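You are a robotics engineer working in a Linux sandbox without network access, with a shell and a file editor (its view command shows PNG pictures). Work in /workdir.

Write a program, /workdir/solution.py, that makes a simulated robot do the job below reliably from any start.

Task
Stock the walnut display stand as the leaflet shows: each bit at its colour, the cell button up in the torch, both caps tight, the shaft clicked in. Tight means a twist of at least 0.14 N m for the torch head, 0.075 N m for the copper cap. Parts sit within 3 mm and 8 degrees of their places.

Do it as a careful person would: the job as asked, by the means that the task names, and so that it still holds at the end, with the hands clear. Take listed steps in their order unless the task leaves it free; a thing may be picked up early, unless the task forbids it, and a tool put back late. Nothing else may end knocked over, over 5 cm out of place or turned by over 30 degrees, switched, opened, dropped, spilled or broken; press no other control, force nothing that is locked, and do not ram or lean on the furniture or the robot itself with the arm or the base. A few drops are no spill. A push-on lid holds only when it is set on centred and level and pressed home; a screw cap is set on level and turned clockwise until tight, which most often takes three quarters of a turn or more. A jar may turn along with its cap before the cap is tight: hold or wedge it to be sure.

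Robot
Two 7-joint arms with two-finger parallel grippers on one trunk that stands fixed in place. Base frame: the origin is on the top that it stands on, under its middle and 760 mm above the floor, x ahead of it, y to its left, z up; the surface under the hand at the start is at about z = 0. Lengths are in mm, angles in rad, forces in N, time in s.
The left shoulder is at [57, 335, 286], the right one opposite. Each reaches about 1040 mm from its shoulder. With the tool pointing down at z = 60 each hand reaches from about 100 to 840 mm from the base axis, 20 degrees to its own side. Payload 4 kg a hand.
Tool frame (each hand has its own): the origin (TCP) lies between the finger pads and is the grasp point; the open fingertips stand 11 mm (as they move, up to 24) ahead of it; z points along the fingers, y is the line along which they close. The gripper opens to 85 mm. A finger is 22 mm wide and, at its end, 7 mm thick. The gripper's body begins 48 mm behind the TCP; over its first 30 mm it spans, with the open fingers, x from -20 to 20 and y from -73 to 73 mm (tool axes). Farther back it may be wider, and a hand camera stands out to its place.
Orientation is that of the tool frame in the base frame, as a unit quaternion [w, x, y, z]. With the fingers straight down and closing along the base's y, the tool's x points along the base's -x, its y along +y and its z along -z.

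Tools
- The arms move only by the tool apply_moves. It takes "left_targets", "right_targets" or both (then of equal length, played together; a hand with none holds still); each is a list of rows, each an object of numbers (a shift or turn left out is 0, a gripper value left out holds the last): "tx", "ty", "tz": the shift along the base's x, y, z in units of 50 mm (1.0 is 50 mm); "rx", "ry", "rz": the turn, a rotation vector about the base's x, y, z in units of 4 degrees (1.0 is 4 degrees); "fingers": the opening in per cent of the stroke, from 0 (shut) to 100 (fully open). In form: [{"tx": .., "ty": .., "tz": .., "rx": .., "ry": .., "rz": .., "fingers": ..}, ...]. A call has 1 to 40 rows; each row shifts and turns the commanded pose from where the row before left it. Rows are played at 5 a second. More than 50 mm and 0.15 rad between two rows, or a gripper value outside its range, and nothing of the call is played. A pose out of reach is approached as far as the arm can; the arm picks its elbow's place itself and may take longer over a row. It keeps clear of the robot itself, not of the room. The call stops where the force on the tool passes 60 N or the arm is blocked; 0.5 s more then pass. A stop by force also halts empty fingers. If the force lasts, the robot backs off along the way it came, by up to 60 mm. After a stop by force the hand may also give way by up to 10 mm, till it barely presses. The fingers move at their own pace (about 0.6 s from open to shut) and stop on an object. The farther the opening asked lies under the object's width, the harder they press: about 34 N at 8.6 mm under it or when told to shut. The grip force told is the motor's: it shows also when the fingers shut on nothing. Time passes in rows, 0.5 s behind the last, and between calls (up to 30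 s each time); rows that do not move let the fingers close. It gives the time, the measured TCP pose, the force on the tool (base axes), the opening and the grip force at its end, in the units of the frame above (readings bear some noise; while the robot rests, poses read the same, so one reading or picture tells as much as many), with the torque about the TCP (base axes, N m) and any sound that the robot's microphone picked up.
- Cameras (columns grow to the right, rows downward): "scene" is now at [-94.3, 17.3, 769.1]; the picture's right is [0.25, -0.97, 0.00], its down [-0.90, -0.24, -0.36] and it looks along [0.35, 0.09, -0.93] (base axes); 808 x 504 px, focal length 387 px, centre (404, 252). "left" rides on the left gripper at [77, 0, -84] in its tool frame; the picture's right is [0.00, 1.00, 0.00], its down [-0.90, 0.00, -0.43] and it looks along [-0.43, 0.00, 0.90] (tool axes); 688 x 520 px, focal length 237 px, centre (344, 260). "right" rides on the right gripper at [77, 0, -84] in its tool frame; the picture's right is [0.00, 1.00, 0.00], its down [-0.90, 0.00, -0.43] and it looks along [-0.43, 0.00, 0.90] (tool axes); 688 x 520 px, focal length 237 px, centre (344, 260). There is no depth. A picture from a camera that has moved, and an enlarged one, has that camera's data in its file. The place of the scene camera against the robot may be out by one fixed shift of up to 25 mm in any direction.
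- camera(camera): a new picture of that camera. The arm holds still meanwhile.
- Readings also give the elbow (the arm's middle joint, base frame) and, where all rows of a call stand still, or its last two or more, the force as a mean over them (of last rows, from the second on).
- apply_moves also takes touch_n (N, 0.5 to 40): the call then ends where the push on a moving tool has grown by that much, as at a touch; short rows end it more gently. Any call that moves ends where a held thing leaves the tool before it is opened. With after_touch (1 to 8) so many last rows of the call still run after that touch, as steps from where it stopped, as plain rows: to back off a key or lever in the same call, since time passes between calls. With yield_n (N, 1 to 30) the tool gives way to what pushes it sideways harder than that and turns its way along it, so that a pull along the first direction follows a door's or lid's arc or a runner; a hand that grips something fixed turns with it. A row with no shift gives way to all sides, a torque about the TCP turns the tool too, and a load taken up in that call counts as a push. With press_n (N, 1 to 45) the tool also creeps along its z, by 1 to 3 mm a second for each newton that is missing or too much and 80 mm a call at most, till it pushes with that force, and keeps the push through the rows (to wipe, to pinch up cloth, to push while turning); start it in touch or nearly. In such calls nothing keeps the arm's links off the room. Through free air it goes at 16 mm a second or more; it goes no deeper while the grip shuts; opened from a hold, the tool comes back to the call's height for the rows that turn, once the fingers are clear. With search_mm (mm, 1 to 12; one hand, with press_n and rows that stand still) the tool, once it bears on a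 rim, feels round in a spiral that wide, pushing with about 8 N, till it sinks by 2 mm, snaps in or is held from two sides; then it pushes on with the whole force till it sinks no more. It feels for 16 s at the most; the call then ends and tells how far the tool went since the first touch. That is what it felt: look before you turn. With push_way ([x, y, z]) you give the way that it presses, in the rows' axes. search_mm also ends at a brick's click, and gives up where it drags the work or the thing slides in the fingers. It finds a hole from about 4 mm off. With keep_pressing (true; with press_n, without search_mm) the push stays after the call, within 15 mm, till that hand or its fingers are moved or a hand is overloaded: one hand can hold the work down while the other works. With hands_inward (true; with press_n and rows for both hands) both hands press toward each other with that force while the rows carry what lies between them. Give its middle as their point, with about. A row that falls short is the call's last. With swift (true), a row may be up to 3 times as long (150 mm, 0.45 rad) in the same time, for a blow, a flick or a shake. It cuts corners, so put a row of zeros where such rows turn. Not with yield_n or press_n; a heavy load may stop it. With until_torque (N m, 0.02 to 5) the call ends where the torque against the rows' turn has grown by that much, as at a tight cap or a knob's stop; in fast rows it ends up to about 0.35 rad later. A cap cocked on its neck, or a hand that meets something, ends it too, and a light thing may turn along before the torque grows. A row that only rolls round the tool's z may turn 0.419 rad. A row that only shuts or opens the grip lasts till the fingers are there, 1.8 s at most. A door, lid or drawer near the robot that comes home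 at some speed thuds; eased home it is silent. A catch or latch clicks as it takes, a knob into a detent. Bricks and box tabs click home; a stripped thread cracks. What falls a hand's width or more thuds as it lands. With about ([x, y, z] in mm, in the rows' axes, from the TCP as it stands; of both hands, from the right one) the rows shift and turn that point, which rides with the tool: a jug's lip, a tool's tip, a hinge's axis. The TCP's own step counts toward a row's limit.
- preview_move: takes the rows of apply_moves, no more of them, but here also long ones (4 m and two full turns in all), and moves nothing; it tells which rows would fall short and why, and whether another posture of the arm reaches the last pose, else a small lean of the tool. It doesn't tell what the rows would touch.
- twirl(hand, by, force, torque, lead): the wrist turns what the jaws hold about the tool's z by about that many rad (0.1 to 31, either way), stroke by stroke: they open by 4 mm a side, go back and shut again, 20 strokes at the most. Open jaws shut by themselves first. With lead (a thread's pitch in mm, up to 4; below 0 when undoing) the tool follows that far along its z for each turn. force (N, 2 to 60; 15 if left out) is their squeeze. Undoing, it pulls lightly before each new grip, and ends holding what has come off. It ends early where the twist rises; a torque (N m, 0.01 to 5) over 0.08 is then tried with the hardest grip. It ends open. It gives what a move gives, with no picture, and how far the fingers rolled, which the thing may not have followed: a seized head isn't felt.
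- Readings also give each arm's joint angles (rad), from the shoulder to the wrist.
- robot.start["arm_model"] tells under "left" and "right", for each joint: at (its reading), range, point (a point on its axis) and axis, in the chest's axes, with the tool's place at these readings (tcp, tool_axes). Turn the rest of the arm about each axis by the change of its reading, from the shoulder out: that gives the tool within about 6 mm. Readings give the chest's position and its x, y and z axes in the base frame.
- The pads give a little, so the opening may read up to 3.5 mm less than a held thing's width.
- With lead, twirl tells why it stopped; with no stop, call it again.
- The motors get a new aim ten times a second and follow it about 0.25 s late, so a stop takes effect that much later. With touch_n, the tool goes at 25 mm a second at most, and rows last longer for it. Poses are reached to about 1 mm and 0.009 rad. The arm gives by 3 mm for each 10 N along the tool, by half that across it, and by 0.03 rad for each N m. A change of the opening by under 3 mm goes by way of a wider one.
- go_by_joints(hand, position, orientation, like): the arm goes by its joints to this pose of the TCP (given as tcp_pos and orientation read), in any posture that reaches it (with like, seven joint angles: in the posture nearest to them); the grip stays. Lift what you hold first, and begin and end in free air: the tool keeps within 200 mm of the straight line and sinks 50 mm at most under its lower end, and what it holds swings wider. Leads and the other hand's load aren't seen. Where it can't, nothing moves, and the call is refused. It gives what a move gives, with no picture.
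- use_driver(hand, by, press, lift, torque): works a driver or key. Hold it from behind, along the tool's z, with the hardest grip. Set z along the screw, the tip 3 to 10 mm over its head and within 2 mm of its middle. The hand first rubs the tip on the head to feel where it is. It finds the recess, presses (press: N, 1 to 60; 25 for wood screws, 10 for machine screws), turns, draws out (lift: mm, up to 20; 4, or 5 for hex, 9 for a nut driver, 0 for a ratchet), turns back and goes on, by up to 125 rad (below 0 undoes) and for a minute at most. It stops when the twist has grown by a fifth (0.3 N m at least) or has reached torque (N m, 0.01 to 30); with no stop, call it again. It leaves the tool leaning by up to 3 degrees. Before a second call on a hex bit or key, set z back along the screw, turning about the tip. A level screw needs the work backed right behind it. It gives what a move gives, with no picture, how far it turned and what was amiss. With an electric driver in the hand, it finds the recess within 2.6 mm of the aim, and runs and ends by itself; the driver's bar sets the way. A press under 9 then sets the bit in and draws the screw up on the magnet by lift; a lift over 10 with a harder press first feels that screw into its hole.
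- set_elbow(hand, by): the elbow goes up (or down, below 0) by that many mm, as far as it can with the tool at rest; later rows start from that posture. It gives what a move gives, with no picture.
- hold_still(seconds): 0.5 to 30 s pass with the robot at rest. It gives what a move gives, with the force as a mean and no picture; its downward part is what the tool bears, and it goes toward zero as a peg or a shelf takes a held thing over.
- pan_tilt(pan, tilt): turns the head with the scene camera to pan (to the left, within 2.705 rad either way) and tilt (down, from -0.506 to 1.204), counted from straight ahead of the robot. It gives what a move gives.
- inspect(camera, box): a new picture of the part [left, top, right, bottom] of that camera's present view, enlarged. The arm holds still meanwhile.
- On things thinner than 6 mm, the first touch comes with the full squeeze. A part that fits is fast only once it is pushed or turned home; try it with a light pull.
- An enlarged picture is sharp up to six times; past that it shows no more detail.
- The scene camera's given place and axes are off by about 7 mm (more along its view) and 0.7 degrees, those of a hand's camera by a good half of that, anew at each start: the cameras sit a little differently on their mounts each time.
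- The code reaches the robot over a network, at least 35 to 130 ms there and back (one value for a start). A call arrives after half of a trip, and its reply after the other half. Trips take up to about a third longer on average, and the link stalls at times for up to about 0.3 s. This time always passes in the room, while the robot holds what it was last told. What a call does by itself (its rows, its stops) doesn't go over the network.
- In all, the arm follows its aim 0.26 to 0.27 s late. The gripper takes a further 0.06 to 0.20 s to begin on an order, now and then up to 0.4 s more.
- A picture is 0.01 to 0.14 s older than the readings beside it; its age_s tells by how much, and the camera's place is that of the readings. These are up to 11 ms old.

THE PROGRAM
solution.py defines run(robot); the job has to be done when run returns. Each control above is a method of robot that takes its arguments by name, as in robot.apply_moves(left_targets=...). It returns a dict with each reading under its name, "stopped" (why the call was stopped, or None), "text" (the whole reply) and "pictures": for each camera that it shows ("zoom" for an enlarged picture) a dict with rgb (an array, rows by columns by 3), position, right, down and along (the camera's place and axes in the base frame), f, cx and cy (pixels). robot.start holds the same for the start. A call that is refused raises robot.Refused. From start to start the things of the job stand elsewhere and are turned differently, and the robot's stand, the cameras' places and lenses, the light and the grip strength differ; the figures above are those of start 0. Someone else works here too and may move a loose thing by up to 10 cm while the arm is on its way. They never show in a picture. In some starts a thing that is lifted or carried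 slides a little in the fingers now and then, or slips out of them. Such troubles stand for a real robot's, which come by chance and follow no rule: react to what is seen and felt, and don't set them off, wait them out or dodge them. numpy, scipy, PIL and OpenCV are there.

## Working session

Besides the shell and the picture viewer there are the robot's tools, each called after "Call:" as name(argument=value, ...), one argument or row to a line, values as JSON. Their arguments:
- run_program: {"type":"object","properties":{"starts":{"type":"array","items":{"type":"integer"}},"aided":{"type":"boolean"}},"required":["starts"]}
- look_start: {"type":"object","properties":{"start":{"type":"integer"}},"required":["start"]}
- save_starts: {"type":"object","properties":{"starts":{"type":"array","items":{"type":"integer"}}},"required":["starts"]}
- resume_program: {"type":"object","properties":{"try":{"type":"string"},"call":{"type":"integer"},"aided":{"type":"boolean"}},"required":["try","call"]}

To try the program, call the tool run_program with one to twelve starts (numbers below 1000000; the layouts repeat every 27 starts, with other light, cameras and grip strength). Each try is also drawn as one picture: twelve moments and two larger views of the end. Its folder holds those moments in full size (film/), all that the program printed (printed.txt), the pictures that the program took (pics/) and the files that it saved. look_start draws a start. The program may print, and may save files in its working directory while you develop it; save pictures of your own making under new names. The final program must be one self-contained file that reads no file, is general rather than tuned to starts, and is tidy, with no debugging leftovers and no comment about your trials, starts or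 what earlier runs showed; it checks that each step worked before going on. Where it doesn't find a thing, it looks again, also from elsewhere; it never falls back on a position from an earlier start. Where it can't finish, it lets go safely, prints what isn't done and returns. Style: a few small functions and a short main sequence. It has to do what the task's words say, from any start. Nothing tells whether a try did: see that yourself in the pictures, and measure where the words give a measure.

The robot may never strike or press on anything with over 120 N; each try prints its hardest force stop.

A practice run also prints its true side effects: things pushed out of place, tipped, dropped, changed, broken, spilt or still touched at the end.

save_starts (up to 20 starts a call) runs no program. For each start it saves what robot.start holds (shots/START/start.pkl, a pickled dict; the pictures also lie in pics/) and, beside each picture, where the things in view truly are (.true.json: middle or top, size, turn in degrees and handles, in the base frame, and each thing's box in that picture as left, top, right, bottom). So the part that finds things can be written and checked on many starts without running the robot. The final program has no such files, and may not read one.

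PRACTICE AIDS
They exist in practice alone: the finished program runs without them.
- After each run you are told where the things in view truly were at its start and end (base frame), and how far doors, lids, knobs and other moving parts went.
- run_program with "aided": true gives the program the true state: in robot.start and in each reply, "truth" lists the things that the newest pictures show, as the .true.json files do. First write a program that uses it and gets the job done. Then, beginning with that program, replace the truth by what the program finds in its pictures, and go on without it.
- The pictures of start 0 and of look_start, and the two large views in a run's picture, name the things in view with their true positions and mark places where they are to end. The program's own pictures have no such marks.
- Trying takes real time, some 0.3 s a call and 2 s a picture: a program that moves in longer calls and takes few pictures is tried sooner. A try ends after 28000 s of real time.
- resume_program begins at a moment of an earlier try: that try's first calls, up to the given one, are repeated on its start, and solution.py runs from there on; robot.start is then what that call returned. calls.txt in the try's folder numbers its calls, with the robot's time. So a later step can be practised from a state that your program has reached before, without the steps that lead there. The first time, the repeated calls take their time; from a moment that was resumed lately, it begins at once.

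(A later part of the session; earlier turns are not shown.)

```bash
cd /workdir/dev; cat src/a_model.py
```

```text
"""Stocks the walnut display stand in the order that its leaflet shows.

Lengths are in mm. A pose is a 4 x 4 matrix, in the base frame unless said otherwise.
Things are found by fitting models of their edges to the hand cameras' pictures.
"""
import functools
import itertools
from dataclasses import dataclass, field

import cv2
import numpy as np
from scipy.fft import fft2, ifft2
from scipy.linalg import null_space
from scipy.ndimage import gaussian_filter, grey_dilation, grey_opening
from scipy.optimize import least_squares, linear_sum_assignment
from scipy.spatial import ConvexHull
from scipy.spatial.transform import Rotation

DEG = np.pi / 180
GAP = 9                 # the fingers open this much wider than a part
inv = np.linalg.inv
norm = np.linalg.norm


class Mishap(Exception):
    """A step did not work out."""


# ---------------------------------------------------------------- geometry

def rigid(shift=(0, 0, 0), turn=(0, 0, 0)):
    """The pose with this origin and this rotation vector."""
    matrix = np.eye(4)
    matrix[:3, :3] = cv2.Rodrigues(np.array(turn, float))[0]
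    matrix[:3, 3] = shift
    return matrix


def pose(x=0, y=0, z=0, yaw=0, pitch=0):
    """The pose at x, y, z, turned about z and then about its own y by so many degrees."""
    return rigid((x, y, z), (0, 0, yaw * DEG)) @ rigid(turn=(0, pitch * DEG, 0))


def turn_of(matrix):
    return Rotation.from_matrix(matrix[:3, :3]).as_rotvec()


def apply(matrix, points):
    return np.asarray(points, float) @ matrix[:3, :3].T + matrix[:3, 3]


def raised(matrix, by):
    return pose(z=by) @ matrix


def blend(start, end, share):
    """The pose that lies a share of the way from one pose to another."""
    between = rigid(turn=share * turn_of(end @ inv(start))) @ start
    between[:3, 3] = start[:3, 3] + share * (end - start)[:3, 3]
    return between


def unit(vectors):
    return vectors / np.maximum(norm(vectors, axis=-1, keepdims=True), 1e-9)


def ring(radius, corners=24):
    angles = np.arange(corners) * 2 * np.pi / corners
    return radius * np.c_[np.cos(angles), np.sin(angles)]


def hexagon(flats):
    return ring(flats / np.sqrt(3), 6)


def oblong(length, width):
    return np.array([[1, -1], [1, 1], [-1, 1], [-1, -1]]) * [length / 2, width / 2]


def level(outline, z, x=0, y=0):
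    return np.c_[outline + [x, y], np.full(len(outline), z)]


def prism(outline, low, high, top=None):
    """Corners of the convex solid from an outline up to the same or another one."""
    return np.vstack([level(outline, low), level(outline if top is None else top, high)])


# ---------------------------------------------------------------- the things of the job

@dataclass(eq=False)
class Thing:
    """A rigid body; it rides on its parent, or on the table if it has none."""
    name: str
    solids: list = field(default_factory=list)   # convex pieces
    lines: list = field(default_factory=list)    # closed lines on its upper side, or under its foot
    holes: list = field(default_factory=list)    # the same, and darker inside than outside
    parent: object = None
    local: np.ndarray = None                     # pose on the parent; None while unknown

    @property
    def pose(self):
        return self.local if self.parent is None else self.parent.pose @ self.local

    def put(self, parent, where):
        self.parent, self.local = parent, where if parent is None else inv(parent.pose) @ where


@dataclass(eq=False)
class Part(Thing):
    """A thing to be stocked. Its axis is z, and its foot is at its origin."""
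    tray: Thing = None
    nest: tuple = ()          # its place in the tray
    holder: Thing = None
    seat: tuple = ()          # its place on the holder
    depth: float = 0          # how far it is put into the holder
    drop: float = 0           # how much farther it slides in when let go
    faces: int = 24           # ways round in which it can be gripped
    turns: int = 24           # ways round in which it may sit
    holds: tuple = ()         # heights over its origin where the fingertips may end, best first
    offsets: tuple = (0,)     # places along its x where it may be gripped
    colour: tuple = None      # of its first solid: hue and leeway in degrees, least saturation
    clicks: bool = False      # whether it is pressed home till it clicks
    torque: float = 0         # with which it is screwed tight

    @property
    def corners(self):
        return np.vstack(self.solids)

    @property
    def size(self):
        return np.ptp(self.corners, axis=0)

    @property
    def centre(self):
        return np.array([0, 0, self.corners[:, 2].max() / 2])

    @property
    def middle(self):
        return apply(self.pose, self.centre)

    def upset(self, up):
        """By how many quarter turns it is tipped over when a direction of its own is up."""
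        return round(abs(up[2] - pose(*self.seat)[2, 2]))


@dataclass(eq=False)
class Lens(Thing):
    """A hand's camera, with its true pose in the tool frame.

    The pose that comes with a picture is steady but biased; the tool's reading is true but noisy.
    """
    gains: np.ndarray = 1.0                      # what makes white look white
    biases: list = field(default_factory=list)
    unbias: np.ndarray = None

    def compare(self, reported, tool):
        eye = tool @ LENS
        self.biases.append([*(reported - eye)[:3, 3], *turn_of(reported @ inv(eye))])
        self.unbias = rigid(*-np.mean(self.biases, axis=0).reshape(2, 3))

    def tool_at(self, reported):
        eye = self.unbias @ reported
        eye[:3, 3] = reported[:3, 3] + self.unbias[:3, 3]
        return eye @ inv(LENS)


def board(name, length, width, height, holes):
    lines = [level(oblong(length, width), height)]
    return Thing(name, [prism(oblong(length, width), 0, height)], lines,
                 [level(outline, height - 0.4, x, y) for outline, x, y in holes])


def make_leaflet():
    """A sheet that leans back from its foot; steps stand in for its bulk."""
    steps = [prism(oblong(425, 200 - y) + [0, 98 + y / 2], 0, 1.8 * (y + 19)) for y in range(0, 152, 19)]
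    sheet = apply(rigid(turn=(61 * DEG, 0, 0)), level(oblong(420, 304), 0, 0, 152))
    return Thing("leaflet", steps, holes=[sheet[::-1]])


BIT_NESTS = [(x, y) for y in (-22, 16) for x in (-42, 0, 42)]
RAIL_HOLES = [(21 * k - 52.5, 2.5) for k in range(6)]


def make_boards():
    stand = board("stand", 260, 116, 32, [
        (hexagon(25.6), -102, 28), (hexagon(22.6), -50, 28), (hexagon(18.6), 0, 28),
        (ring(6.15), 48, 28), (oblong(17.6, 7.5), 100, 28), (oblong(131.8, 21.8), -54, -27),
        (ring(23), 48, -27), (oblong(34.4, 5.7), 103, -27)])
    beige = board("beige tray", 144, 168, 19, [
        (hexagon(25.4), -50, 56), (ring(9.8), -10, 58), (ring(6.2), 22, 42),
        (oblong(17.4, 7.4), 50, 62), (hexagon(18.3), 46, -4)])
    grey = board("grey tray", 144, 168, 19, [
        (hexagon(22.4), -32, 60), (ring(4.5), 30, 60),
        *[(ring(4.5), x, y) for x, y in BIT_NESTS]])
    return stand, beige, grey


def make_parts(stand, beige, grey):
    """The parts, in the leaflet's order."""
    barrel = Part("torch barrel", [prism(hexagon(24), 0, 63), prism(ring(11.4), 63, 71)],
                  holes=[level(ring(10), 71)],
                  tray=beige, nest=(-50, 56, 5), holder=stand, seat=(-102, 28, 10), depth=22,
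                  faces=6, turns=6, holds=(33, 42), colour=(82, 26, 0.28))
    handle = Part("driver handle", [prism(hexagon(21), 0, 56), prism(ring(9.5), 56, 62, ring(7)),
                                    prism(ring(7), 62, 77)],
                  holes=[level(ring(3.9), 77)],
                  tray=grey, nest=(-32, 60, 5), holder=stand, seat=(-50, 28, 10), depth=22,
                  faces=6, turns=6, holds=(29, 25, 36), colour=(25, 15, 0.42))
    capsule = Part("copper capsule", [prism(hexagon(17), 0, 44), prism(ring(6.3), 44, 51)],
                   holes=[level(ring(4.8), 51)],
                   tray=beige, nest=(46, -4, 5), holder=stand, seat=(0, 28, 10), depth=22,
                   faces=6, turns=6, holds=(25, 29), colour=(20, 15, 0.4))
    cell = Part("cell", [prism(ring(9), 0, 49), prism(ring(9), 49, 57), prism(ring(9), 57, 63.5)],
                [level(ring(5.5), 63.6)],
                tray=beige, nest=(-10, 58, 5), holder=barrel, seat=(0, 0, 5.5), depth=45, drop=20.5,
                holds=(47,), colour=(272, 30, 0.2))
    cap = Part("copper cap", [prism(ring(10), 0, 14), prism(ring(10), 14, 18, ring(7.2))],
               holes=[level(ring(6.8), 0)[::-1]],
               tray=beige, nest=(2, -4, 19), holder=capsule, seat=(0, 0, 48.3), depth=2.7,
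               holds=(3,), colour=(18, 15, 0.35), torque=0.12)
    head = Part("torch head", [prism(ring(15), 0, 30)], [level(ring(12), 30)], [level(ring(12), 0)[::-1]],
                tray=beige, nest=(-46, 0, 19), holder=barrel, seat=(0, 0, 68.4), depth=2.6,
                holds=(7, 13), torque=0.21)
    shaft = Part("extension shaft", [prism(ring(6), 36, 62), prism(hexagon(6.35), 0.6, 36)],
                 tray=grey, nest=(30, 60, 5), holder=handle, seat=(0, 0, 63.5), depth=13.5,
                 turns=6, holds=(38, 44), clicks=True)
    pen = Part("pen", [prism(ring(5.5), 2, 111), prism(ring(3), 111, 119)],
               tray=beige, nest=(22, 42, 5), holder=stand, seat=(48, 28, 10), depth=22,
               holds=(66, 80), colour=(182, 25, 0.25))
    bar = Part("pry bar", [prism(oblong(16, 6), 2, 80), prism(oblong(16, 6), 80, 100, oblong(16, 1))],
               tray=beige, nest=(50, 62, 5), holder=stand, seat=(100, 28, 10), depth=22,
               faces=2, turns=1, holds=(46, 60))
    rail = Part("bit rail", [prism(oblong(130, 20), 0, 16)],
                [level(ring(3), 16, x, -6) for x, _ in RAIL_HOLES],
                [level(ring(4.2), 16, x, y) for x, y in RAIL_HOLES],
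                tray=grey, nest=(0, -63, 19), holder=stand, seat=(-54, -27, 26), depth=6,
                faces=2, turns=1, holds=(10,), offsets=(0, -21, 30, 40, 48))
    bit = [prism(hexagon(6.35), 20.5, 35), prism(hexagon(6.35), 0.7, 20.5), prism(ring(3), 35, 50, ring(2))]
    bits = [Part(f"{name} bit", bit, tray=grey, nest=(*nest, 5), holder=rail, seat=(*hole, 3), depth=13,
                 faces=6, holds=(19, 25))
            for name, nest, hole in zip(("red", "orange", "yellow", "green", "blue", "white"),
                                        BIT_NESTS, RAIL_HOLES)]
    compass = Part("compass", [prism(ring(22), 0.7, 17)], [level(ring(18.3), 17)],
                   tray=beige, nest=(-34, -56, 19), holder=stand, seat=(48, -27, 26), depth=6,
                   turns=1, holds=(10,))
    token = Part("token", [prism(ring(17.5), 0, 4)],
                 tray=beige, nest=(37, -60, 23, 90, 90), holder=stand, seat=(103, -29, 40, 90, 90), depth=10,
                 holds=(6, 9), colour=(42, 15, 0.42))
    return [barrel, handle, capsule, cell, cap, head, shaft, pen, bar, rail, *bits, compass, token]


# ---------------------------------------------------------------- the robot's body

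DOWN = np.diag([-1.0, 1, -1, 1])
LENS = pose(77, 0, -84, pitch=-25.6) @ pose(yaw=90)
JOINT_LIMITS = np.array([3.05, 2.2, 3.05, 2.53, 3.05, 2.04, 3.05])
SHOULDER, UPPER_ARM, FOREARM, WRIST = np.array([57, 335, 286]), 420.8, 314.3, 309.5
TRUNK = [prism(oblong(110, 90) + [-60, 0], 0, 900),
         prism(ring(52) + [57, 333], 0, 340), prism(ring(52) + [57, -333], 0, 340)]


def fingertip(opening):
    """How far the fingers reach beyond the TCP."""
    return 24.5 - 13.5 * (max(opening, 0) / 85) ** 2.6


@functools.lru_cache(None)
def hand_solids(opening):
    """The hand as eight-cornered pieces in the tool frame, each with its grain."""
    def slab(x0, x1, y0, y1, z):
        return np.array([[[x, y, z] for y in (y0, y1)] for x in (x0, x1)], float)

    tip, pad, knuckle = fingertip(opening), opening / 2, 61.5 + min(opening, 60) / 9
    finger = [slab(-11, 11, pad, pad + 7.2, tip), slab(-11, 11, pad, pad + 7.2, tip - 6),
              slab(-11, 11, pad, pad + 13, tip - 7), slab(-11, 11, pad, pad + 13, tip - 38),
              slab(-14, 14, pad + 3, pad + 30, tip - 46), slab(-14, 14, 15, knuckle, -62),
              slab(-14, 14, 15, knuckle, -88)]
    pieces = [(np.array(finger[k:k + 2]) * [1, side, 1], 4 if k < 3 else 7)
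              for k in range(len(finger) - 1) for side in (1, -1)]
    for *outline, front, back, grain in [
            (-20, 20, -42, 42, -48, -100, 8), (-38, 38, -38, 38, -100, -170, 9),
            (-54, -30, -16, 16, -82, -120, 8), (40, 102, -14, 14, -82, -116, 8),
            (35, 80, -46, 46, -140, -170, 14), (-48, 48, -48, 48, -170, -360, 24)]:
        pieces.append((np.array([slab(*outline, front), slab(*outline, back)]), grain))
    return pieces


@functools.lru_cache(None)
def hand_points(opening):
    """Points all over the hand's surface, in the tool frame."""
    points = []
    for corners, grain in hand_solids(opening):
        counts = [2 + int(norm(np.diff(corners, axis=k), axis=-1).max() / grain) for k in range(3)]
        shares = [np.linspace([1, 0], [0, 1], count) for count in counts]
        inside = np.zeros(counts, bool)
        inside[1:-1, 1:-1, 1:-1] = True
        points.append(np.einsum("ai,bj,ck,ijkx->abcx", *shares, corners)[~inside])
    return np.vstack(points)


def elbow_for(sign, tool, swivel=0.35):
    """Where the elbow of the left (sign 1) or right arm usually is: up and a little outward."""
    shoulder = SHOULDER * [1, sign, 1]
    reach = apply(tool, [0, 0, -WRIST]) - shoulder
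    along = unit(reach)
    ahead = (UPPER_ARM ** 2 - FOREARM ** 2 + reach @ reach) / (2 * norm(reach))
    up = unit([0, 0, 1] - along[2] * along)
    outward = np.cos(swivel) * up + sign * np.sin(swivel) * np.cross(up, along)
    return shoulder + ahead * along + np.sqrt(max(UPPER_ARM ** 2 - ahead ** 2, 0)) * outward


def posture(sign, tool):
    """The arm's usual joint angles for a pose of the tool."""
    shoulder, elbow, wrist = SHOULDER * [1, sign, 1], elbow_for(sign, tool), apply(tool, [0, 0, -WRIST])
    frame, angles = np.eye(3), []
    for link in (elbow - shoulder, wrist - elbow, tool[:3, 2]):
        x, y, z = frame.T @ link
        angles += [np.arctan2(y, x), np.arctan2(np.hypot(x, y), z)]
        frame = frame @ pose(yaw=angles[-2] / DEG, pitch=angles[-1] / DEG)[:3, :3]
    x, y, _ = frame.T @ tool[:3, 0]
    return np.array([*angles, np.arctan2(-y, -x)]) * [-sign, 1, sign, 1, sign, 1, sign]


def slack(sign, tool):
    """How many rad the arm is from a joint's limit or from a stretched elbow or wrist."""
    angles = posture(sign, tool)
    return min((JOINT_LIMITS - np.abs(angles)).min(), angles[3] - 0.3, angles[5] - 0.2)


# ---------------------------------------------------------------- what is in the way

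CELL = 5    # of the map of the table
GROUND = np.stack(np.meshgrid(np.arange(-100, 700, CELL), np.arange(-700, 700, CELL), 0, indexing="ij"), -1)[:, :, 0]


def map_value(chart, points):
    cells = np.round((points - GROUND[0, 0])[:, :2] / CELL).astype(int)
    return chart[tuple(np.clip(cells, 0, np.array(chart.shape) - 1).T)]


def footprints(solids):
    """Each solid as an upright block: centre, heading, half sizes, corner radius and top."""
    blocks = []
    for solid in solids:
        outline = cv2.convexHull(solid[:, :2].astype(np.float32))
        centre, size, heading = cv2.minAreaRect(outline)
        radius = min(size) / 2 if cv2.contourArea(outline) < 0.85 * np.prod(size) else 0
        blocks.append([*centre, heading * DEG, *(np.array(size) / 2 - radius), radius, solid[:, 2].max()])
    return np.reshape(blocks, (-1, 7))


def distances(points, block):
    """How far points are beside a block and above it."""
    x, y, heading, half_x, half_y, radius, top = block
    dx, dy, dz = (points - [x, y, top]).T
    u = np.abs(dx * np.cos(heading) + dy * np.sin(heading)) - half_x
    v = np.abs(dy * np.cos(heading) - dx * np.sin(heading)) - half_y
    return np.maximum(np.hypot(np.maximum(u, 0), np.maximum(v, 0)) - radius, 0), np.maximum(dz, 0)


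class Obstacles:
    """Known solids, and a map of how high the unknown things on the table may be."""

    def __init__(self, solids, clutter):
        self.blocks, self.body, self.clutter = footprints(solids), footprints(TRUNK), clutter

    def crowding(self, tool, opening, horizon=8):
        """0 if the hand has room in a pose, more as it gets tight, and infinite if it would touch."""
        points = apply(raised(tool, 0.7), hand_points(round(opening)))
        blocks, low, high = np.vstack([self.blocks, self.body]), points.min(0), points.max(0)
        extents = np.hypot(blocks[:, 3:4], blocks[:, 4:5]) + blocks[:, 5:6] + horizon
        near = np.all((low[:2] - extents < blocks[:, :2]) & (blocks[:, :2] < high[:2] + extents), axis=1)
        gaps = [low[2]]
        for block in blocks[near & (blocks[:, -1] + horizon > low[2])]:
            gaps.append(np.hypot(*distances(points[points[:, 2] < block[-1] + horizon], block)).min())
        if min(gaps) < 1.2:
            return np.inf
        buried = np.count_nonzero(map_value(self.clutter, points) > points[:, 2])
        return np.sum(np.maximum(horizon - np.array(gaps), 0) ** 2) / 16 + np.sqrt(buried) / 2

    def headroom(self, points):
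        """How far points must rise to be well above everything."""
        rises = [np.max(map_value(grey_dilation(self.clutter, 7), points) + 20 - points[:, 2])]
        for block in self.blocks:
            low = points[points[:, 2] < block[-1] + 15]
            rises.append(block[-1] + 15 - low[distances(low, block)[0] < 20, 2].min(initial=np.inf))
        return max(rises)

    def room(self):
        """A map of the distance to the nearest thing."""
        taken = self.clutter > 0
        for block in [*self.blocks, *self.body]:
            taken |= distances(GROUND.reshape(-1, 3), block)[0].reshape(taken.shape) == 0
        return CELL * cv2.distanceTransform((~taken).astype(np.uint8), cv2.DIST_L2, 3)
```

```bash
cd /workdir/dev; cat src/b_vision.py
```

```text
# ---------------------------------------------------------------- vision

def reported_pose(picture):
    axes = np.c_[picture["right"], picture["down"], picture["along"]]
    return rigid(picture["position"], Rotation.from_matrix(axes).as_rotvec())


class View:
    """A picture of a hand's camera."""

    def __init__(self, picture, lens, opening):
        self.focal, self.centre = picture["f"], np.array([picture["cx"], picture["cy"]]) - 0.5
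        self.reported, self.lens, self.opening = reported_pose(picture), lens, round(opening)
        self.rgb = cv2.GaussianBlur(np.asarray(picture["rgb"], np.float32), (0, 0), 0.8)
        self.size = np.array(self.rgb.shape[1::-1])

    @property
    def tool(self):
        return self.lens.tool_at(self.reported)

    @property
    def eye(self):
        return self.tool @ self.lens.pose

    def project(self, points):
        seen = apply(inv(self.eye), points)
        return self.centre + self.focal * seen[..., :2] / np.maximum(seen[..., 2:], 10)

    def shows(self, point, margin=0):
        return np.all(np.abs(self.project(point) - self.size / 2) < self.size / 2 - margin)

    def spots(self, z):
        """The points at height z that the pixels show."""
        slopes = (np.indices(self.size).T - self.centre) / self.focal
        rays = np.insert(slopes, 2, 1, axis=2) @ self.eye[:3, :3].T
        return self.eye[:3, 3] + rays * (z - self.eye[2, 3]) / rays[..., 2:]

    def sample(self, image, pixels):
        flat = pixels.reshape(len(pixels), -1, 2).astype(np.float32)
        values = cv2.remap(image, flat, None, cv2.INTER_LINEAR, borderMode=cv2.BORDER_REPLICATE)
        return values.reshape(pixels.shape[:-1] + image.shape[2:])

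    def mask(self, solids, grow=0):
        """The pixels that convex solids cover."""
        mask = np.zeros(self.rgb.shape[:2], np.uint8)
        for solid in solids:
            depths = apply(inv(self.eye), solid)[:, 2] - 15
            near, far = np.nonzero((depths[:, None] <= 0) & (depths > 0))
            cuts = solid[near] + (solid[far] - solid[near]) * (depths[near] / (depths[near] - depths[far]))[:, None]
            if depths.max() > 0:
                pixels = self.project(np.vstack([solid[depths > 0], cuts]))
                cv2.fillConvexPoly(mask, cv2.convexHull(np.round(pixels * 4).astype(np.int32)), 1, shift=2)
        widen = cv2.dilate if grow > 0 else cv2.erode
        return widen(mask, np.ones((2 * abs(grow) + 1,) * 2, np.uint8)) > 0

    def covers(self, mask, pixels):
        """Which pixels lie under the mask or outside the picture."""
        inside = np.clip(pixels, 4, self.size - 5)
        column, row = np.round(inside).astype(int).T
        return mask[row, column] | np.any(inside != pixels, axis=1)

    def robot(self):
        """The robot's own solids that may be in view."""
        return [apply(self.tool, corners.reshape(-1, 3)) for corners, _ in hand_solids(self.opening)[:10]] + TRUNK


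def solids_of(things):
    return [apply(thing.pose, solid) for thing in things for solid in thing.solids]


def sides_of(loops):
    """The straight pieces of closed lines, as pairs of ends."""
    return np.vstack([np.empty((0, 2, 3)), *(np.stack([loop, np.roll(loop, -1, 0)], 1) for loop in loops)])


def dotted(sides, step):
    """Points along straight pieces, and the pieces' directions."""
    spans = sides[:, 1] - sides[:, 0]
    ends = np.cumsum(norm(spans, axis=1))
    marks = np.arange(step / 2, ends.max(initial=0), step)
    side = np.searchsorted(ends, marks)
    directions = unit(spans[side])
    return sides[side, 1] - (ends[side] - marks)[:, None] * directions, directions


def prism_edges(solid, eye):
    """The edges of a prism that face an eye; of a round one's sides, only the two outermost."""
    low, high = np.split(solid, 2)
    axis = high.mean(0) - low.mean(0)
    front = np.sum(np.cross(np.roll(low, -1, 0) - low, high - low) * (eye - low), axis=1) > 0
    upright = front | np.roll(front, 1) if len(low) <= 6 else front != np.roll(front, 1)
    return np.vstack([sides_of([low])[front | (axis @ (eye - low[0]) < 0)],
                      sides_of([high])[front | (axis @ (eye - high[0]) > 0)], np.stack([low, high], 1)[upright]])


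def faces_eye(loop, eye):
    return eye[2] > loop[:, 2].max() if loop[:, 2].any() else eye[2] < 0


def behind(view, board, points):
    """Which points the face of the stand, a tray or the leaflet hides."""
    face = apply(board.pose, (board.lines + board.holes)[0])
    normal = np.cross(face[1] - face[0], face[2] - face[1])
    beyond = ((points - face[0]) @ normal) * ((view.eye[:3, 3] - face[0]) @ normal) < 0
    return beyond & view.covers(view.mask([face]), view.project(points)) if beyond.any() else beyond


def visible_edges(view, thing, others):
    """Points on the thing's edges that the view shows: own place, direction, and whether a hole's."""
    where, eye, is_part = thing.pose, view.eye[:3, 3], isinstance(thing, Part)
    own_eye, step = apply(inv(where), eye), 1.2 if is_part else 2.5
    groups = [(*dotted(sides_of([loop for loop in loops if faces_eye(loop, own_eye)]), step), is_hole)
              for loops, is_hole in ((thing.lines, False), (thing.holes, True))]
    solids = sorted(thing.solids, key=lambda solid: abs(solid[:, 2].mean() - own_eye[2])) if is_part else []
    for k, solid in enumerate(solids):
        points, directions = dotted(prism_edges(solid, own_eye), step)
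        front = view.mask([apply(where, nearer) for nearer in solids[:k]], -1)
        shown = ~view.covers(front, view.project(apply(where, points)))
        groups.append((points[shown], directions[shown], False))
    points, directions = (np.vstack([group[k] for group in groups]) for k in (0, 1))
    is_hole = np.repeat([group[2] for group in groups], [len(group[0]) for group in groups])
    placed = apply(where, points)
    nearer = [other for other in others if other is not thing and isinstance(other, Part) and (
        not is_part or other.parent is thing or other is not thing.parent
        and norm(other.middle - eye) < norm(thing.middle - eye))]
    hidden = view.covers(view.mask(view.robot() + solids_of(nearer), 4), view.project(placed))
    for other in others if is_part else ():
        if not isinstance(other, Part):
            hidden |= behind(view, other, placed)
        elif other is thing.parent:
            hidden |= placed[:, 2] < apply(other.pose, other.corners)[:, 2].max()
    return points[~hidden], directions[~hidden], is_hole[~hidden]


def edge_strength(inner, outer, brightness, is_hole):
    """How marked the steps between pairs of colours are; at a hole's rim, only steps out of the dark."""
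    step = (outer - inner) / np.sqrt(brightness + 15)
    grey = step.mean(2, keepdims=True)
    return np.where(is_hole[:, None], np.sqrt(3) * grey[..., 0], norm(grey + 2 * (step - grey), axis=2))


def bearings(view, thing, points, directions):
    """For points on edges: the picture's directions along and across, and its pixels per mm."""
    placed = apply(thing.pose, points)
    along = unit(view.project(apply(thing.pose, points + directions)) - view.project(placed))
    return along, np.c_[-along[:, 1], along[:, 0]], view.focal / apply(inv(view.eye), placed)[:, 2]


class Match:
    """The edges in a picture that lie within reach of a thing's own."""

    def __init__(self, view, thing, others, reach):
        self.view, self.thing = view, thing
        points, directions, is_hole = visible_edges(view, thing, others)
        self.count, self.points, self.clarity = len(points), points[:0], np.zeros(0)
        if self.count < 8:
            return
        pixels = view.project(apply(thing.pose, points))
        along, outward, scale = bearings(view, thing, points, directions)
        steps = np.arange(-int(2 * reach * np.median(scale)) - 3, int(2 * reach * np.median(scale)) + 4) / 2
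        strip = sum(view.sample(view.rgb, (pixels + k * along)[:, None] + steps[:, None] * outward[:, None])
                    for k in (-2, -1, 0, 1, 2)) / 5
        slope = edge_strength(strip[:, :-2], strip[:, 2:], strip.mean((1, 2), keepdims=True), is_hole)
        steps = steps[1:-1]
        peak = (slope * np.exp(-0.5 * (steps / scale[:, None] / reach) ** 2))[:, 1:-1].argmax(1) + 1
        before, top, after = (slope[np.arange(len(peak)), peak + k] for k in (-1, 0, 1))
        offset = steps[peak] + np.clip(0.25 * (before - after) / np.minimum(before - 2 * top + after, -1e-6), -0.5, 0.5)
        found = (top >= before) & (top >= after) & (top > 0.15)
        self.points, self.outward, self.scale = points[found], outward[found], scale[found]
        self.pixels = (pixels + offset[:, None] * outward)[found]
        self.clarity = top[found] / (top[found] + 0.6)

    def errors(self):
        """How far the model's edges are from the picture's."""
        if not len(self.points):
            return np.zeros(0)
        pixels = self.view.project(apply(self.thing.pose, self.points))
        return np.sum((pixels - self.pixels) * self.outward, axis=1) / self.scale


def adjust(pairs, unknowns, others, reaches, matches=None):
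    """Moves things till their edges fall on those in the pictures.

    pairs are (view, thing); unknowns are (thing, axes to move in, spread along and about each).
    Matches that are given serve for the first round.
    """
    starts = [thing.pose for thing, _, _ in unknowns]
    spreads = np.concatenate([spread for _, _, spread in unknowns]).astype(float)
    free, moves = spreads > 0, np.zeros(len(spreads))

    def move(values):
        moves[free] = values
        for (thing, axes, _), start, by in zip(unknowns, starts, moves.reshape(-1, 6)):
            thing.put(thing.parent, axes @ rigid(by[:3], by[3:] * DEG) @ inv(axes) @ start)

    def errors(values):
        move(values)
        off = np.concatenate([match.errors() * match.clarity for match in matches]) / (0.2 * reach)
        return np.r_[np.sign(off) * np.sqrt(np.log1p(off ** 2)), values / spreads[free]]

    for reach in reaches:
        matches = matches or [Match(view, thing, others, reach) for view, thing in pairs]
        move(least_squares(errors, moves[free], max_nfev=8).x)
        matches = None


def tally(views, things, others):
    """How many points on the things' visible edges the pictures bear out, and how many there are."""
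    total = count = 0
    for view, thing in itertools.product(views, things):
        match = Match(view, thing, others, 1.5)
        if len(match.points):
            total += np.sum(match.clarity / (1 + (match.errors() * match.scale / (1 + 0.3 * match.scale)) ** 4))
        count += match.count
    return total, count


def support(views, things, others):
    """The share of the things' visible edges that the pictures bear out, from 0 to 1."""
    total, count = tally(views, things, others)
    return total / (count + 10)


def hunt(views, thing, others, shifts, yaws=(0,)):
    """Gives a thing that one of the shifts and turns at which the pictures show most of its edges."""
    start, centre = thing.pose, rigid(apply(thing.pose, thing.solids[0].mean(0)))
    grain, fits = np.sort(norm(shifts - shifts[0], axis=1))[1], []
    for yaw in yaws:
        thing.put(thing.parent, centre @ pose(yaw=yaw) @ inv(centre) @ start)
        votes, count = -norm(shifts, axis=1) / 100, 10
        for view in views:
            points, directions, is_hole = visible_edges(view, thing, others)
            if len(points):
                _, outward, scale = bearings(view, thing, points, directions)
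                pixels = view.project(apply(thing.pose, points)[:, None] + shifts)
                across = (outward * np.maximum(0.6 * grain * scale, 1)[:, None])[:, None]
                inner, outer = view.sample(view.rgb, pixels - across), view.sample(view.rgb, pixels + across)
                strength = np.maximum(edge_strength(inner, outer, outer.mean(2, keepdims=True), is_hole), 0)
                votes, count = votes + np.sum(strength / (strength + 2), axis=0), count + len(points)
        fits.append((votes.max() / count, rigid(shifts[votes.argmax()]) @ thing.pose))
    thing.put(thing.parent, max(fits, key=lambda fit: fit[0])[1])


def slide(views, thing, others, reaches, spread=20, riders=()):
    """Fits a thing that may have shifted and turned a little on the level; gives its support."""
    centre = apply(thing.pose, thing.solids[0].mean(0))
    turning = spread * 50 / np.ptp(solids_of([thing])[0][:, :2], axis=0).max()
    adjust(list(itertools.product(views, [thing, *riders])),
           [(thing, rigid(centre), (spread, spread, 0, 0, 0, turning))], others, reaches)
    return support(views, [thing, *riders], others)


def refit(views, part, others, reach):
    """Fits a part that is within reach of where it is thought to be; gives its support."""
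    yaws = (0,) if part.parent else range(-9, 10, 3)
    hunt(views, part, others, level(np.mgrid[-9:10, -9:10].reshape(2, -1).T * reach / 9, 0), yaws)
    return slide(views, part, others, (1.2, 0.8), 2 if part.parent is None else 0.7)


def fit_load(view, part, others, slip):
    """Fits a held part that may have slid by as much as slip, or swung, between the pads."""
    before, across = part.local, view.tool[:3, 1]
    along = unit([0, 0, 1] - across[2] * across)
    axes = rigid(view.tool[:3, 3])
    axes[:3, :3] = np.c_[np.cross(across, along), across, along]

    def fit(spread):
        adjust([(view, part)], [(part, axes, (0.4, 0.2, spread, 0.2, 0.4, 0))], others, (1.2, 0.8))
        return support([view], [part], others)

    score = fit(0.2)
    steady, part.local = blend(before, part.local, 0.6), before
    if slip:
        hunt([view], part, others, np.outer(np.linspace(-slip, slip, 41), along))
    if not slip or fit(1) < score + 0.1:
        part.local = steady
    return support([view], [part], others)


def edge_map(views, points):
    """How edges run on a level grid of points, as complex numbers of twice their angle."""
    total, seen = 0, 0
    for view in views:
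        pixels = view.project(points)
        flat = view.sample(np.sqrt(cv2.GaussianBlur(view.rgb, (0, 0), 1.2) + 15), pixels)
        runs = np.sum((np.gradient(flat, axis=0) + 1j * np.gradient(flat, axis=1)) ** 2, axis=2)
        shown = ~view.covers(view.mask(view.robot(), 4), pixels.reshape(-1, 2)).reshape(runs.shape)
        total, seen = total + shown * runs / (np.abs(runs) + 0.15), seen + shown
    return gaussian_filter(total / np.maximum(seen, 1), 0.9).astype(np.complex64)


def board_guesses(views, thing, yaws, count=5, cell=3):
    """The poses at which a flat thing's lowest edges agree best with those in the pictures."""
    points, directions = dotted(sides_of(thing.lines + thing.holes), cell / 2)
    z = points[:, 2].min()
    points, directions = points[points[:, 2] < z + 1], directions[points[:, 2] < z + 1]
    shape = (256, 256 if len(views) == 1 else 384)
    cells = (np.moveaxis(np.indices(shape), 0, -1) - np.array(shape) / 2) * cell
    grid = np.dstack([cells + np.mean([view.eye[:2, 3] for view in views], 0), np.full(shape, z)])
    spectrum = fft2(edge_map(views, grid))
    scores = []
    for yaw in yaws:
        rows, columns = np.round(apply(pose(yaw=yaw), points)[:, :2] / cell).astype(int).T
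        kernel = np.zeros(shape, np.complex64)
        np.add.at(kernel, (rows, columns), -(np.exp(1j * yaw * DEG) * (directions @ [1, 1j, 0])) ** 2)
        scores.append(ifft2(spectrum * fft2(kernel).conj()).real)
    scores, guesses = np.array(scores), []
    for _ in range(count):
        k, row, column = np.unravel_index(scores.argmax(), scores.shape)
        guesses.append(pose(*grid[row, column, :2], yaw=yaws[k]))
        alike = np.abs((np.array(yaws) - yaws[k] + 180) % 360 - 180) < 20
        scores[alike, max(row - 8, 0):row + 9, max(column - 8, 0):column + 9] = -np.inf
    return guesses


def find_board(views, thing, riders=(), taken=(), yaws=range(0, 360, 3)):
    """Finds the stand, a tray or the leaflet away from the things taken; gives its support."""
    whole = len(dotted(sides_of(thing.lines + thing.holes), 2.5)[0])
    fits = [(0, thing.local)]
    for guess in board_guesses(views, thing, yaws):
        if any(norm((guess - other.pose)[:3, 3]) < 100 for other in taken):
            continue
        thing.put(None, guess)
        score = slide(views, thing, riders, (7, 4, 2), riders=riders)
        shown = sum(len(visible_edges(view, thing, [])[0]) for view in views) / whole
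        fits.append((score * min(shown / 0.7, 1), thing.pose))
    score, thing.local = max(fits, key=lambda fit: fit[0])
    return score


def colours(view):
    """Hue in degrees, saturation and value of each pixel; dark pixels count as pale."""
    return cv2.cvtColor((view.rgb * view.lens.gains + 30).astype(np.float32) / 255, cv2.COLOR_RGB2HSV)


def likeness(view, colour):
    """How much each pixel is of a colour, from 0 to 1."""
    hue, leeway, least = colour
    hues, saturations, _ = cv2.split(colours(view))
    off = (hues - hue + 180) % 360 - 180
    return np.exp(-(off / leeway) ** 4) * np.clip((saturations - least) / 0.12 + 0.5, 0, 1)


def novelty(view, earlier=None, gone=()):
    """How much each pixel differs from an earlier picture, from 0 to 1.

    Without one, and where it shows solids that are gone, a pixel is compared with those round it.
    """
    before = cv2.medianBlur(view.rgb.astype(np.uint8), 81).astype(np.float32)
    if earlier:
        kept = ~view.mask(gone, 4)
        before[kept] = earlier.sample(earlier.rgb, earlier.project(view.spots(15)))[kept]
    now, before = np.sqrt(view.rgb + 15), np.sqrt(before + 15)
    step = now - np.clip(now, cv2.erode(before, None), cv2.dilate(before, None))
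    grey = step.mean(2, keepdims=True)
    size = norm(grey + 2 * (step - grey), axis=2)
    return size ** 2 / (size ** 2 + 1)


def cue(view, marks, ignored):
    """A view with layers for outlines: whether a pixel counts, whether it may be the part's, its colour."""
    valid = np.pad(~view.mask(view.robot() + ignored, 2)[1:-1, 1:-1], 1)
    root = np.sqrt(cv2.GaussianBlur(view.rgb, (0, 0), view.focal / 900) + 15)
    tones = 2 * root - root.mean(2, keepdims=True)
    return view, np.dstack([valid, marks * valid]).astype(np.float32), tones


def without_long_patches(view, marks, part):
    """Clears the patches that are much longer than the part can look."""
    _, patches, stats, _ = cv2.connectedComponentsWithStats((marks > 0.3).astype(np.uint8), connectivity=4)
    too_long = np.hypot(*stats[:, 2:4].T) > 2.2 * norm(part.size) * view.focal / view.eye[2, 3]
    return marks * (1 - cv2.dilate((too_long[patches] & (patches > 0)).astype(np.uint8), None))


def marked_spots(cues, part):
    """Points over the table at which the cues meet in a patch of about the part's width, best first."""
    points = np.stack(np.meshgrid(range(20, 660, 4), range(-620, 620, 4), range(3, 60, 8), indexing="ij"), -1)
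    total, blur = 0, np.median(part.size) / 4
    for view, layers, _ in cues:
        sharp, broad = (cv2.GaussianBlur(layers, (0, 0), sigma) for sigma in (blur, 3 * blur + 3))
        sharp[..., 1] -= sharp[..., 0] * broad[..., 1] / (broad[..., 0] + 0.01)
        total = total + view.sample(sharp, view.project(points))
    merit = total[..., 1] / (total[..., 0] + 1)
    while merit.max() > 0.05:
        spot = points[np.unravel_index(merit.argmax(), merit.shape)]
        merit[norm(points - spot, axis=3) < 15 + part.size.max() / 2] = 0
        yield spot


@functools.lru_cache(None)
def outlines(part):
    """300 directions round a part and, as seen from each, 40 points on its outline with their normals."""
    heights, angles = np.linspace(-0.997, 0.997, 300), 2.39996 * np.arange(300)
    towards = np.c_[np.sqrt(1 - heights ** 2)[:, None] * np.c_[np.cos(angles), np.sin(angles)], heights]
    solids, table = [solid - part.centre for solid in part.solids], []
    for toward in towards:
        points, directions = dotted(np.vstack([prism_edges(solid, 1e4 * toward) for solid in solids]), 0.5)
        normals = unit(np.cross(directions, toward))
        points, normals, plane = np.vstack([points, points]), np.vstack([normals, -normals]), null_space([toward])
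        beside = np.insert((points + 0.4 * normals) @ plane, 2, 1, axis=1)
        outside = np.all([(beside @ ConvexHull(solid @ plane).equations.T).max(1) > 0.2 for solid in solids], 0)
        weights = np.cumsum(outside * np.tile(norm(np.cross(directions, toward), axis=1), 2))
        chosen = np.searchsorted(weights, (np.arange(40) + 0.5) / 40 * weights[-1])
        table.append([points[chosen], normals[chosen]])
    return towards, np.array(table)


def outline_scores(cues, part, turns, middles, width):
    """For many poses of a part: how well the marks end, and the colours change, across its outline."""
    towards, table = outlines(part)
    total, count = 0, 40
    for view, layers, tones in cues:
        toward = np.einsum("ni,nij->nj", view.eye[:3, 3] - middles, turns)
        points, normals = np.moveaxis(table[(toward @ towards.T).argmax(1)] @ turns[:, None].swapaxes(2, 3), 1, 0)
        across = max(width, 1.2 * view.eye[2, 3] / view.focal)
        inner, outer = (view.project(middles[:, None] + points + by * normals)
                        for by in (-min(across, part.size.min() / 2), across))
        step = np.sum((view.sample(tones, inner) - view.sample(tones, outer)) ** 2, axis=2)
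        inner, outer = view.sample(layers, inner), view.sample(layers, outer)
        valid = inner[..., 0] * outer[..., 0]
        total = total + np.sum(valid * (inner[..., 1] - outer[..., 1] + 0.6 * step / (step + 6)), axis=1)
        count = count + valid.sum(1)
    return total / count


def outline_fits(cues, part, spot, others):
    """Poses near a spot in which the part's outline fits the cues, with their scores, the best first.

    Swarms of poses on the foot, on the head and lying in eight directions each breed their best.
    Ten swarms rest flat on the table or a board; ten more may lean.
    """
    random = np.random.default_rng(0)
    boards = solids_of(thing for thing in others if thing.lines and not isinstance(thing, Part))
    cues = [(view, *layers) for view, *layers in cues if view.shows(spot)]
    rests = [(0, 0), (0, 180), *((yaw, 90) for yaw in range(0, 360, 45))]
    angles = np.c_[np.repeat(rests * 2, 48, axis=0), random.uniform(0, 360, 960)]
    leans, middles = np.arange(960) >= 480, np.tile(spot, (960, 1))
    for spread in np.geomspace(1, 0.03, 16):
        angles = angles + random.normal(0, spread, (960, 3)) * np.c_[14 + 90 * (angles[:, 1] % 180 == 0), 14 * leans, leans + 20]
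        turns = Rotation.from_euler("ZYZ", angles, degrees=True).as_matrix()
        middles = middles + np.einsum("nij,nj->ni", turns, random.normal(0, spread * (3 + part.size / 6), (960, 3)))
        lowest = middles[:, 2] + (turns[:, 2] @ (part.corners - part.centre).T).min(1)
        middles[:, 2] += np.where(leans, np.clip(lowest, 0, 45), floor_under(middles, boards)) - lowest
        scores = outline_scores(cues, part, turns, middles, 7 * np.sqrt(spread)) * (1 - 0.1 * leans)
        best = np.argsort(-scores.reshape(20, 48))[:, :6] + 48 * np.arange(20)[:, None]
        angles, middles = angles[np.repeat(best, 8)], middles[np.repeat(best, 8)]
    poses = [rigid(middle, turn) @ rigid(-part.centre)
             for middle, turn in zip(middles[::48], Rotation.from_matrix(turns[best[:, 0]]).as_rotvec())]
    return sorted(zip(scores[best[:, 0]], poses), key=lambda fit: -fit[0])


def floor_under(points, solids):
    """The height of the table, or of the highest of the solids, at points."""
    return np.max([block[-1] * (distances(points, block)[0] == 0) for block in footprints(solids)], 0, initial=0)


def sightings(cues, part, others):
    """The middles of up to three places where the part may be, the likeliest first."""
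    spots = itertools.islice(marked_spots(cues, part), 12)
    fits = sorted((outline_fits(cues, part, spot, others)[0] for spot in spots), key=lambda fit: -fit[0])
    places = []
    for score, where in fits:
        middle = apply(where, part.centre)
        if score > 0.7 * fits[0][0] and all(norm(middle - place) > 25 for place in places):
            places.append(middle)
    return places[:3]


def examine(cues, views, part, spot, others):
    """Fits the part near a spot of which there are enlarged views; gives how sure that is, from 0 to 1."""
    parts = solids_of(thing for thing in others if isinstance(thing, Part))
    fits = outline_fits(cues + [cue(view, 0, parts) for view in views], part, spot, others)
    guesses = []
    for score, where in fits:
        if score > 0.8 * fits[0][0] and all(where[:3, 2] @ guess[:3, 2] < 0.99 for guess in guesses):
            guesses.append(where)
    score = fit_freely(views, part, others, guesses[:5])
    return (score + outline_scores(cues, part, part.pose[None, :3, :3], part.middle[None], 1.2)[0]) / 2


def fit_freely(views, part, others, guesses):
    """Gives the part that pose near the guesses which explains most edges; gives its support."""
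    def fit(guess, reaches):
        part.put(None, guess)
        axes = part.pose @ rigid(part.centre)
        adjust([(view, part) for view in views], [(part, axes, (2, 2, 2, 4, 4, 8))], others, reaches)
        total, count = tally(views, [part], others)
        return total - 0.3 * count, part.pose

    rolls = {24: (0,), 6: (0, 20, 40), 2: (0, 90, 180, 270)}[part.faces]
    fits = sorted((fit(guess @ pose(yaw=roll), (2, 1.2)) for guess in guesses for roll in rolls),
                  key=lambda fit: -fit[0])
    part.local = max((fit(guess, (1.2, 0.8)) for _, guess in fits[:3]), key=lambda fit: fit[0])[1]
    return support(views, [part], others)


def bare(view, things):
    """The pixels that show known things, or the plain table that they stand on."""
    root = np.sqrt(view.rgb + 15)
    root = cv2.GaussianBlur(root, (0, 0), 1) - cv2.GaussianBlur(root, (0, 0), 6)
    steep = norm(np.dstack(np.gradient(root, axis=(0, 1))), axis=2) > 0.13
    known = view.mask(solids_of(things), 4)
    _, patches = cv2.connectedComponents(known | 1 - cv2.dilate(steep.astype(np.uint8), None), connectivity=4)
    return np.isin(patches, patches[known])


def map_clutter(views, things, screen):
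    """How high unknown things may be: space is free where the views see through it to bare table."""
    heights = np.arange(3, 130, 6)
    points = (GROUND[:, :, None] + np.outer(heights, [0, 0, 1])).reshape(-1, 3)
    free = seen = 0
    for view in views:
        pixels = view.project(points)
        shown = ~view.covers(view.mask(view.robot() + screen, 4), pixels)
        free, seen = free + (shown & view.covers(bare(view, things), pixels)), seen + shown
    taken = (free <= seen / 4).reshape(*GROUND.shape[:2], -1)
    return grey_opening(6 * np.cumprod(taken, axis=2).sum(2), 2)


def side_colour(view, part):
    """The colour of the side of a part's first solid that faces the camera, as a point in a plane."""
    centre = apply(part.pose, part.solids[0].mean(0))
    toward = unit((view.eye[:3, 3] - centre) * [1, 1, 0])
    return spot_colour(view, centre + toward * part.size[1] / 2 + np.outer(np.arange(-6, 3), [0, 0, 1]))


def spot_colour(view, points):
    hue, saturation, _ = view.sample(colours(view), view.project(points)).T
    tint = np.minimum(saturation / 0.3, 1) * np.exp(1j * hue * DEG)
    return np.median(tint.real) + 1j * np.median(tint.imag)
```

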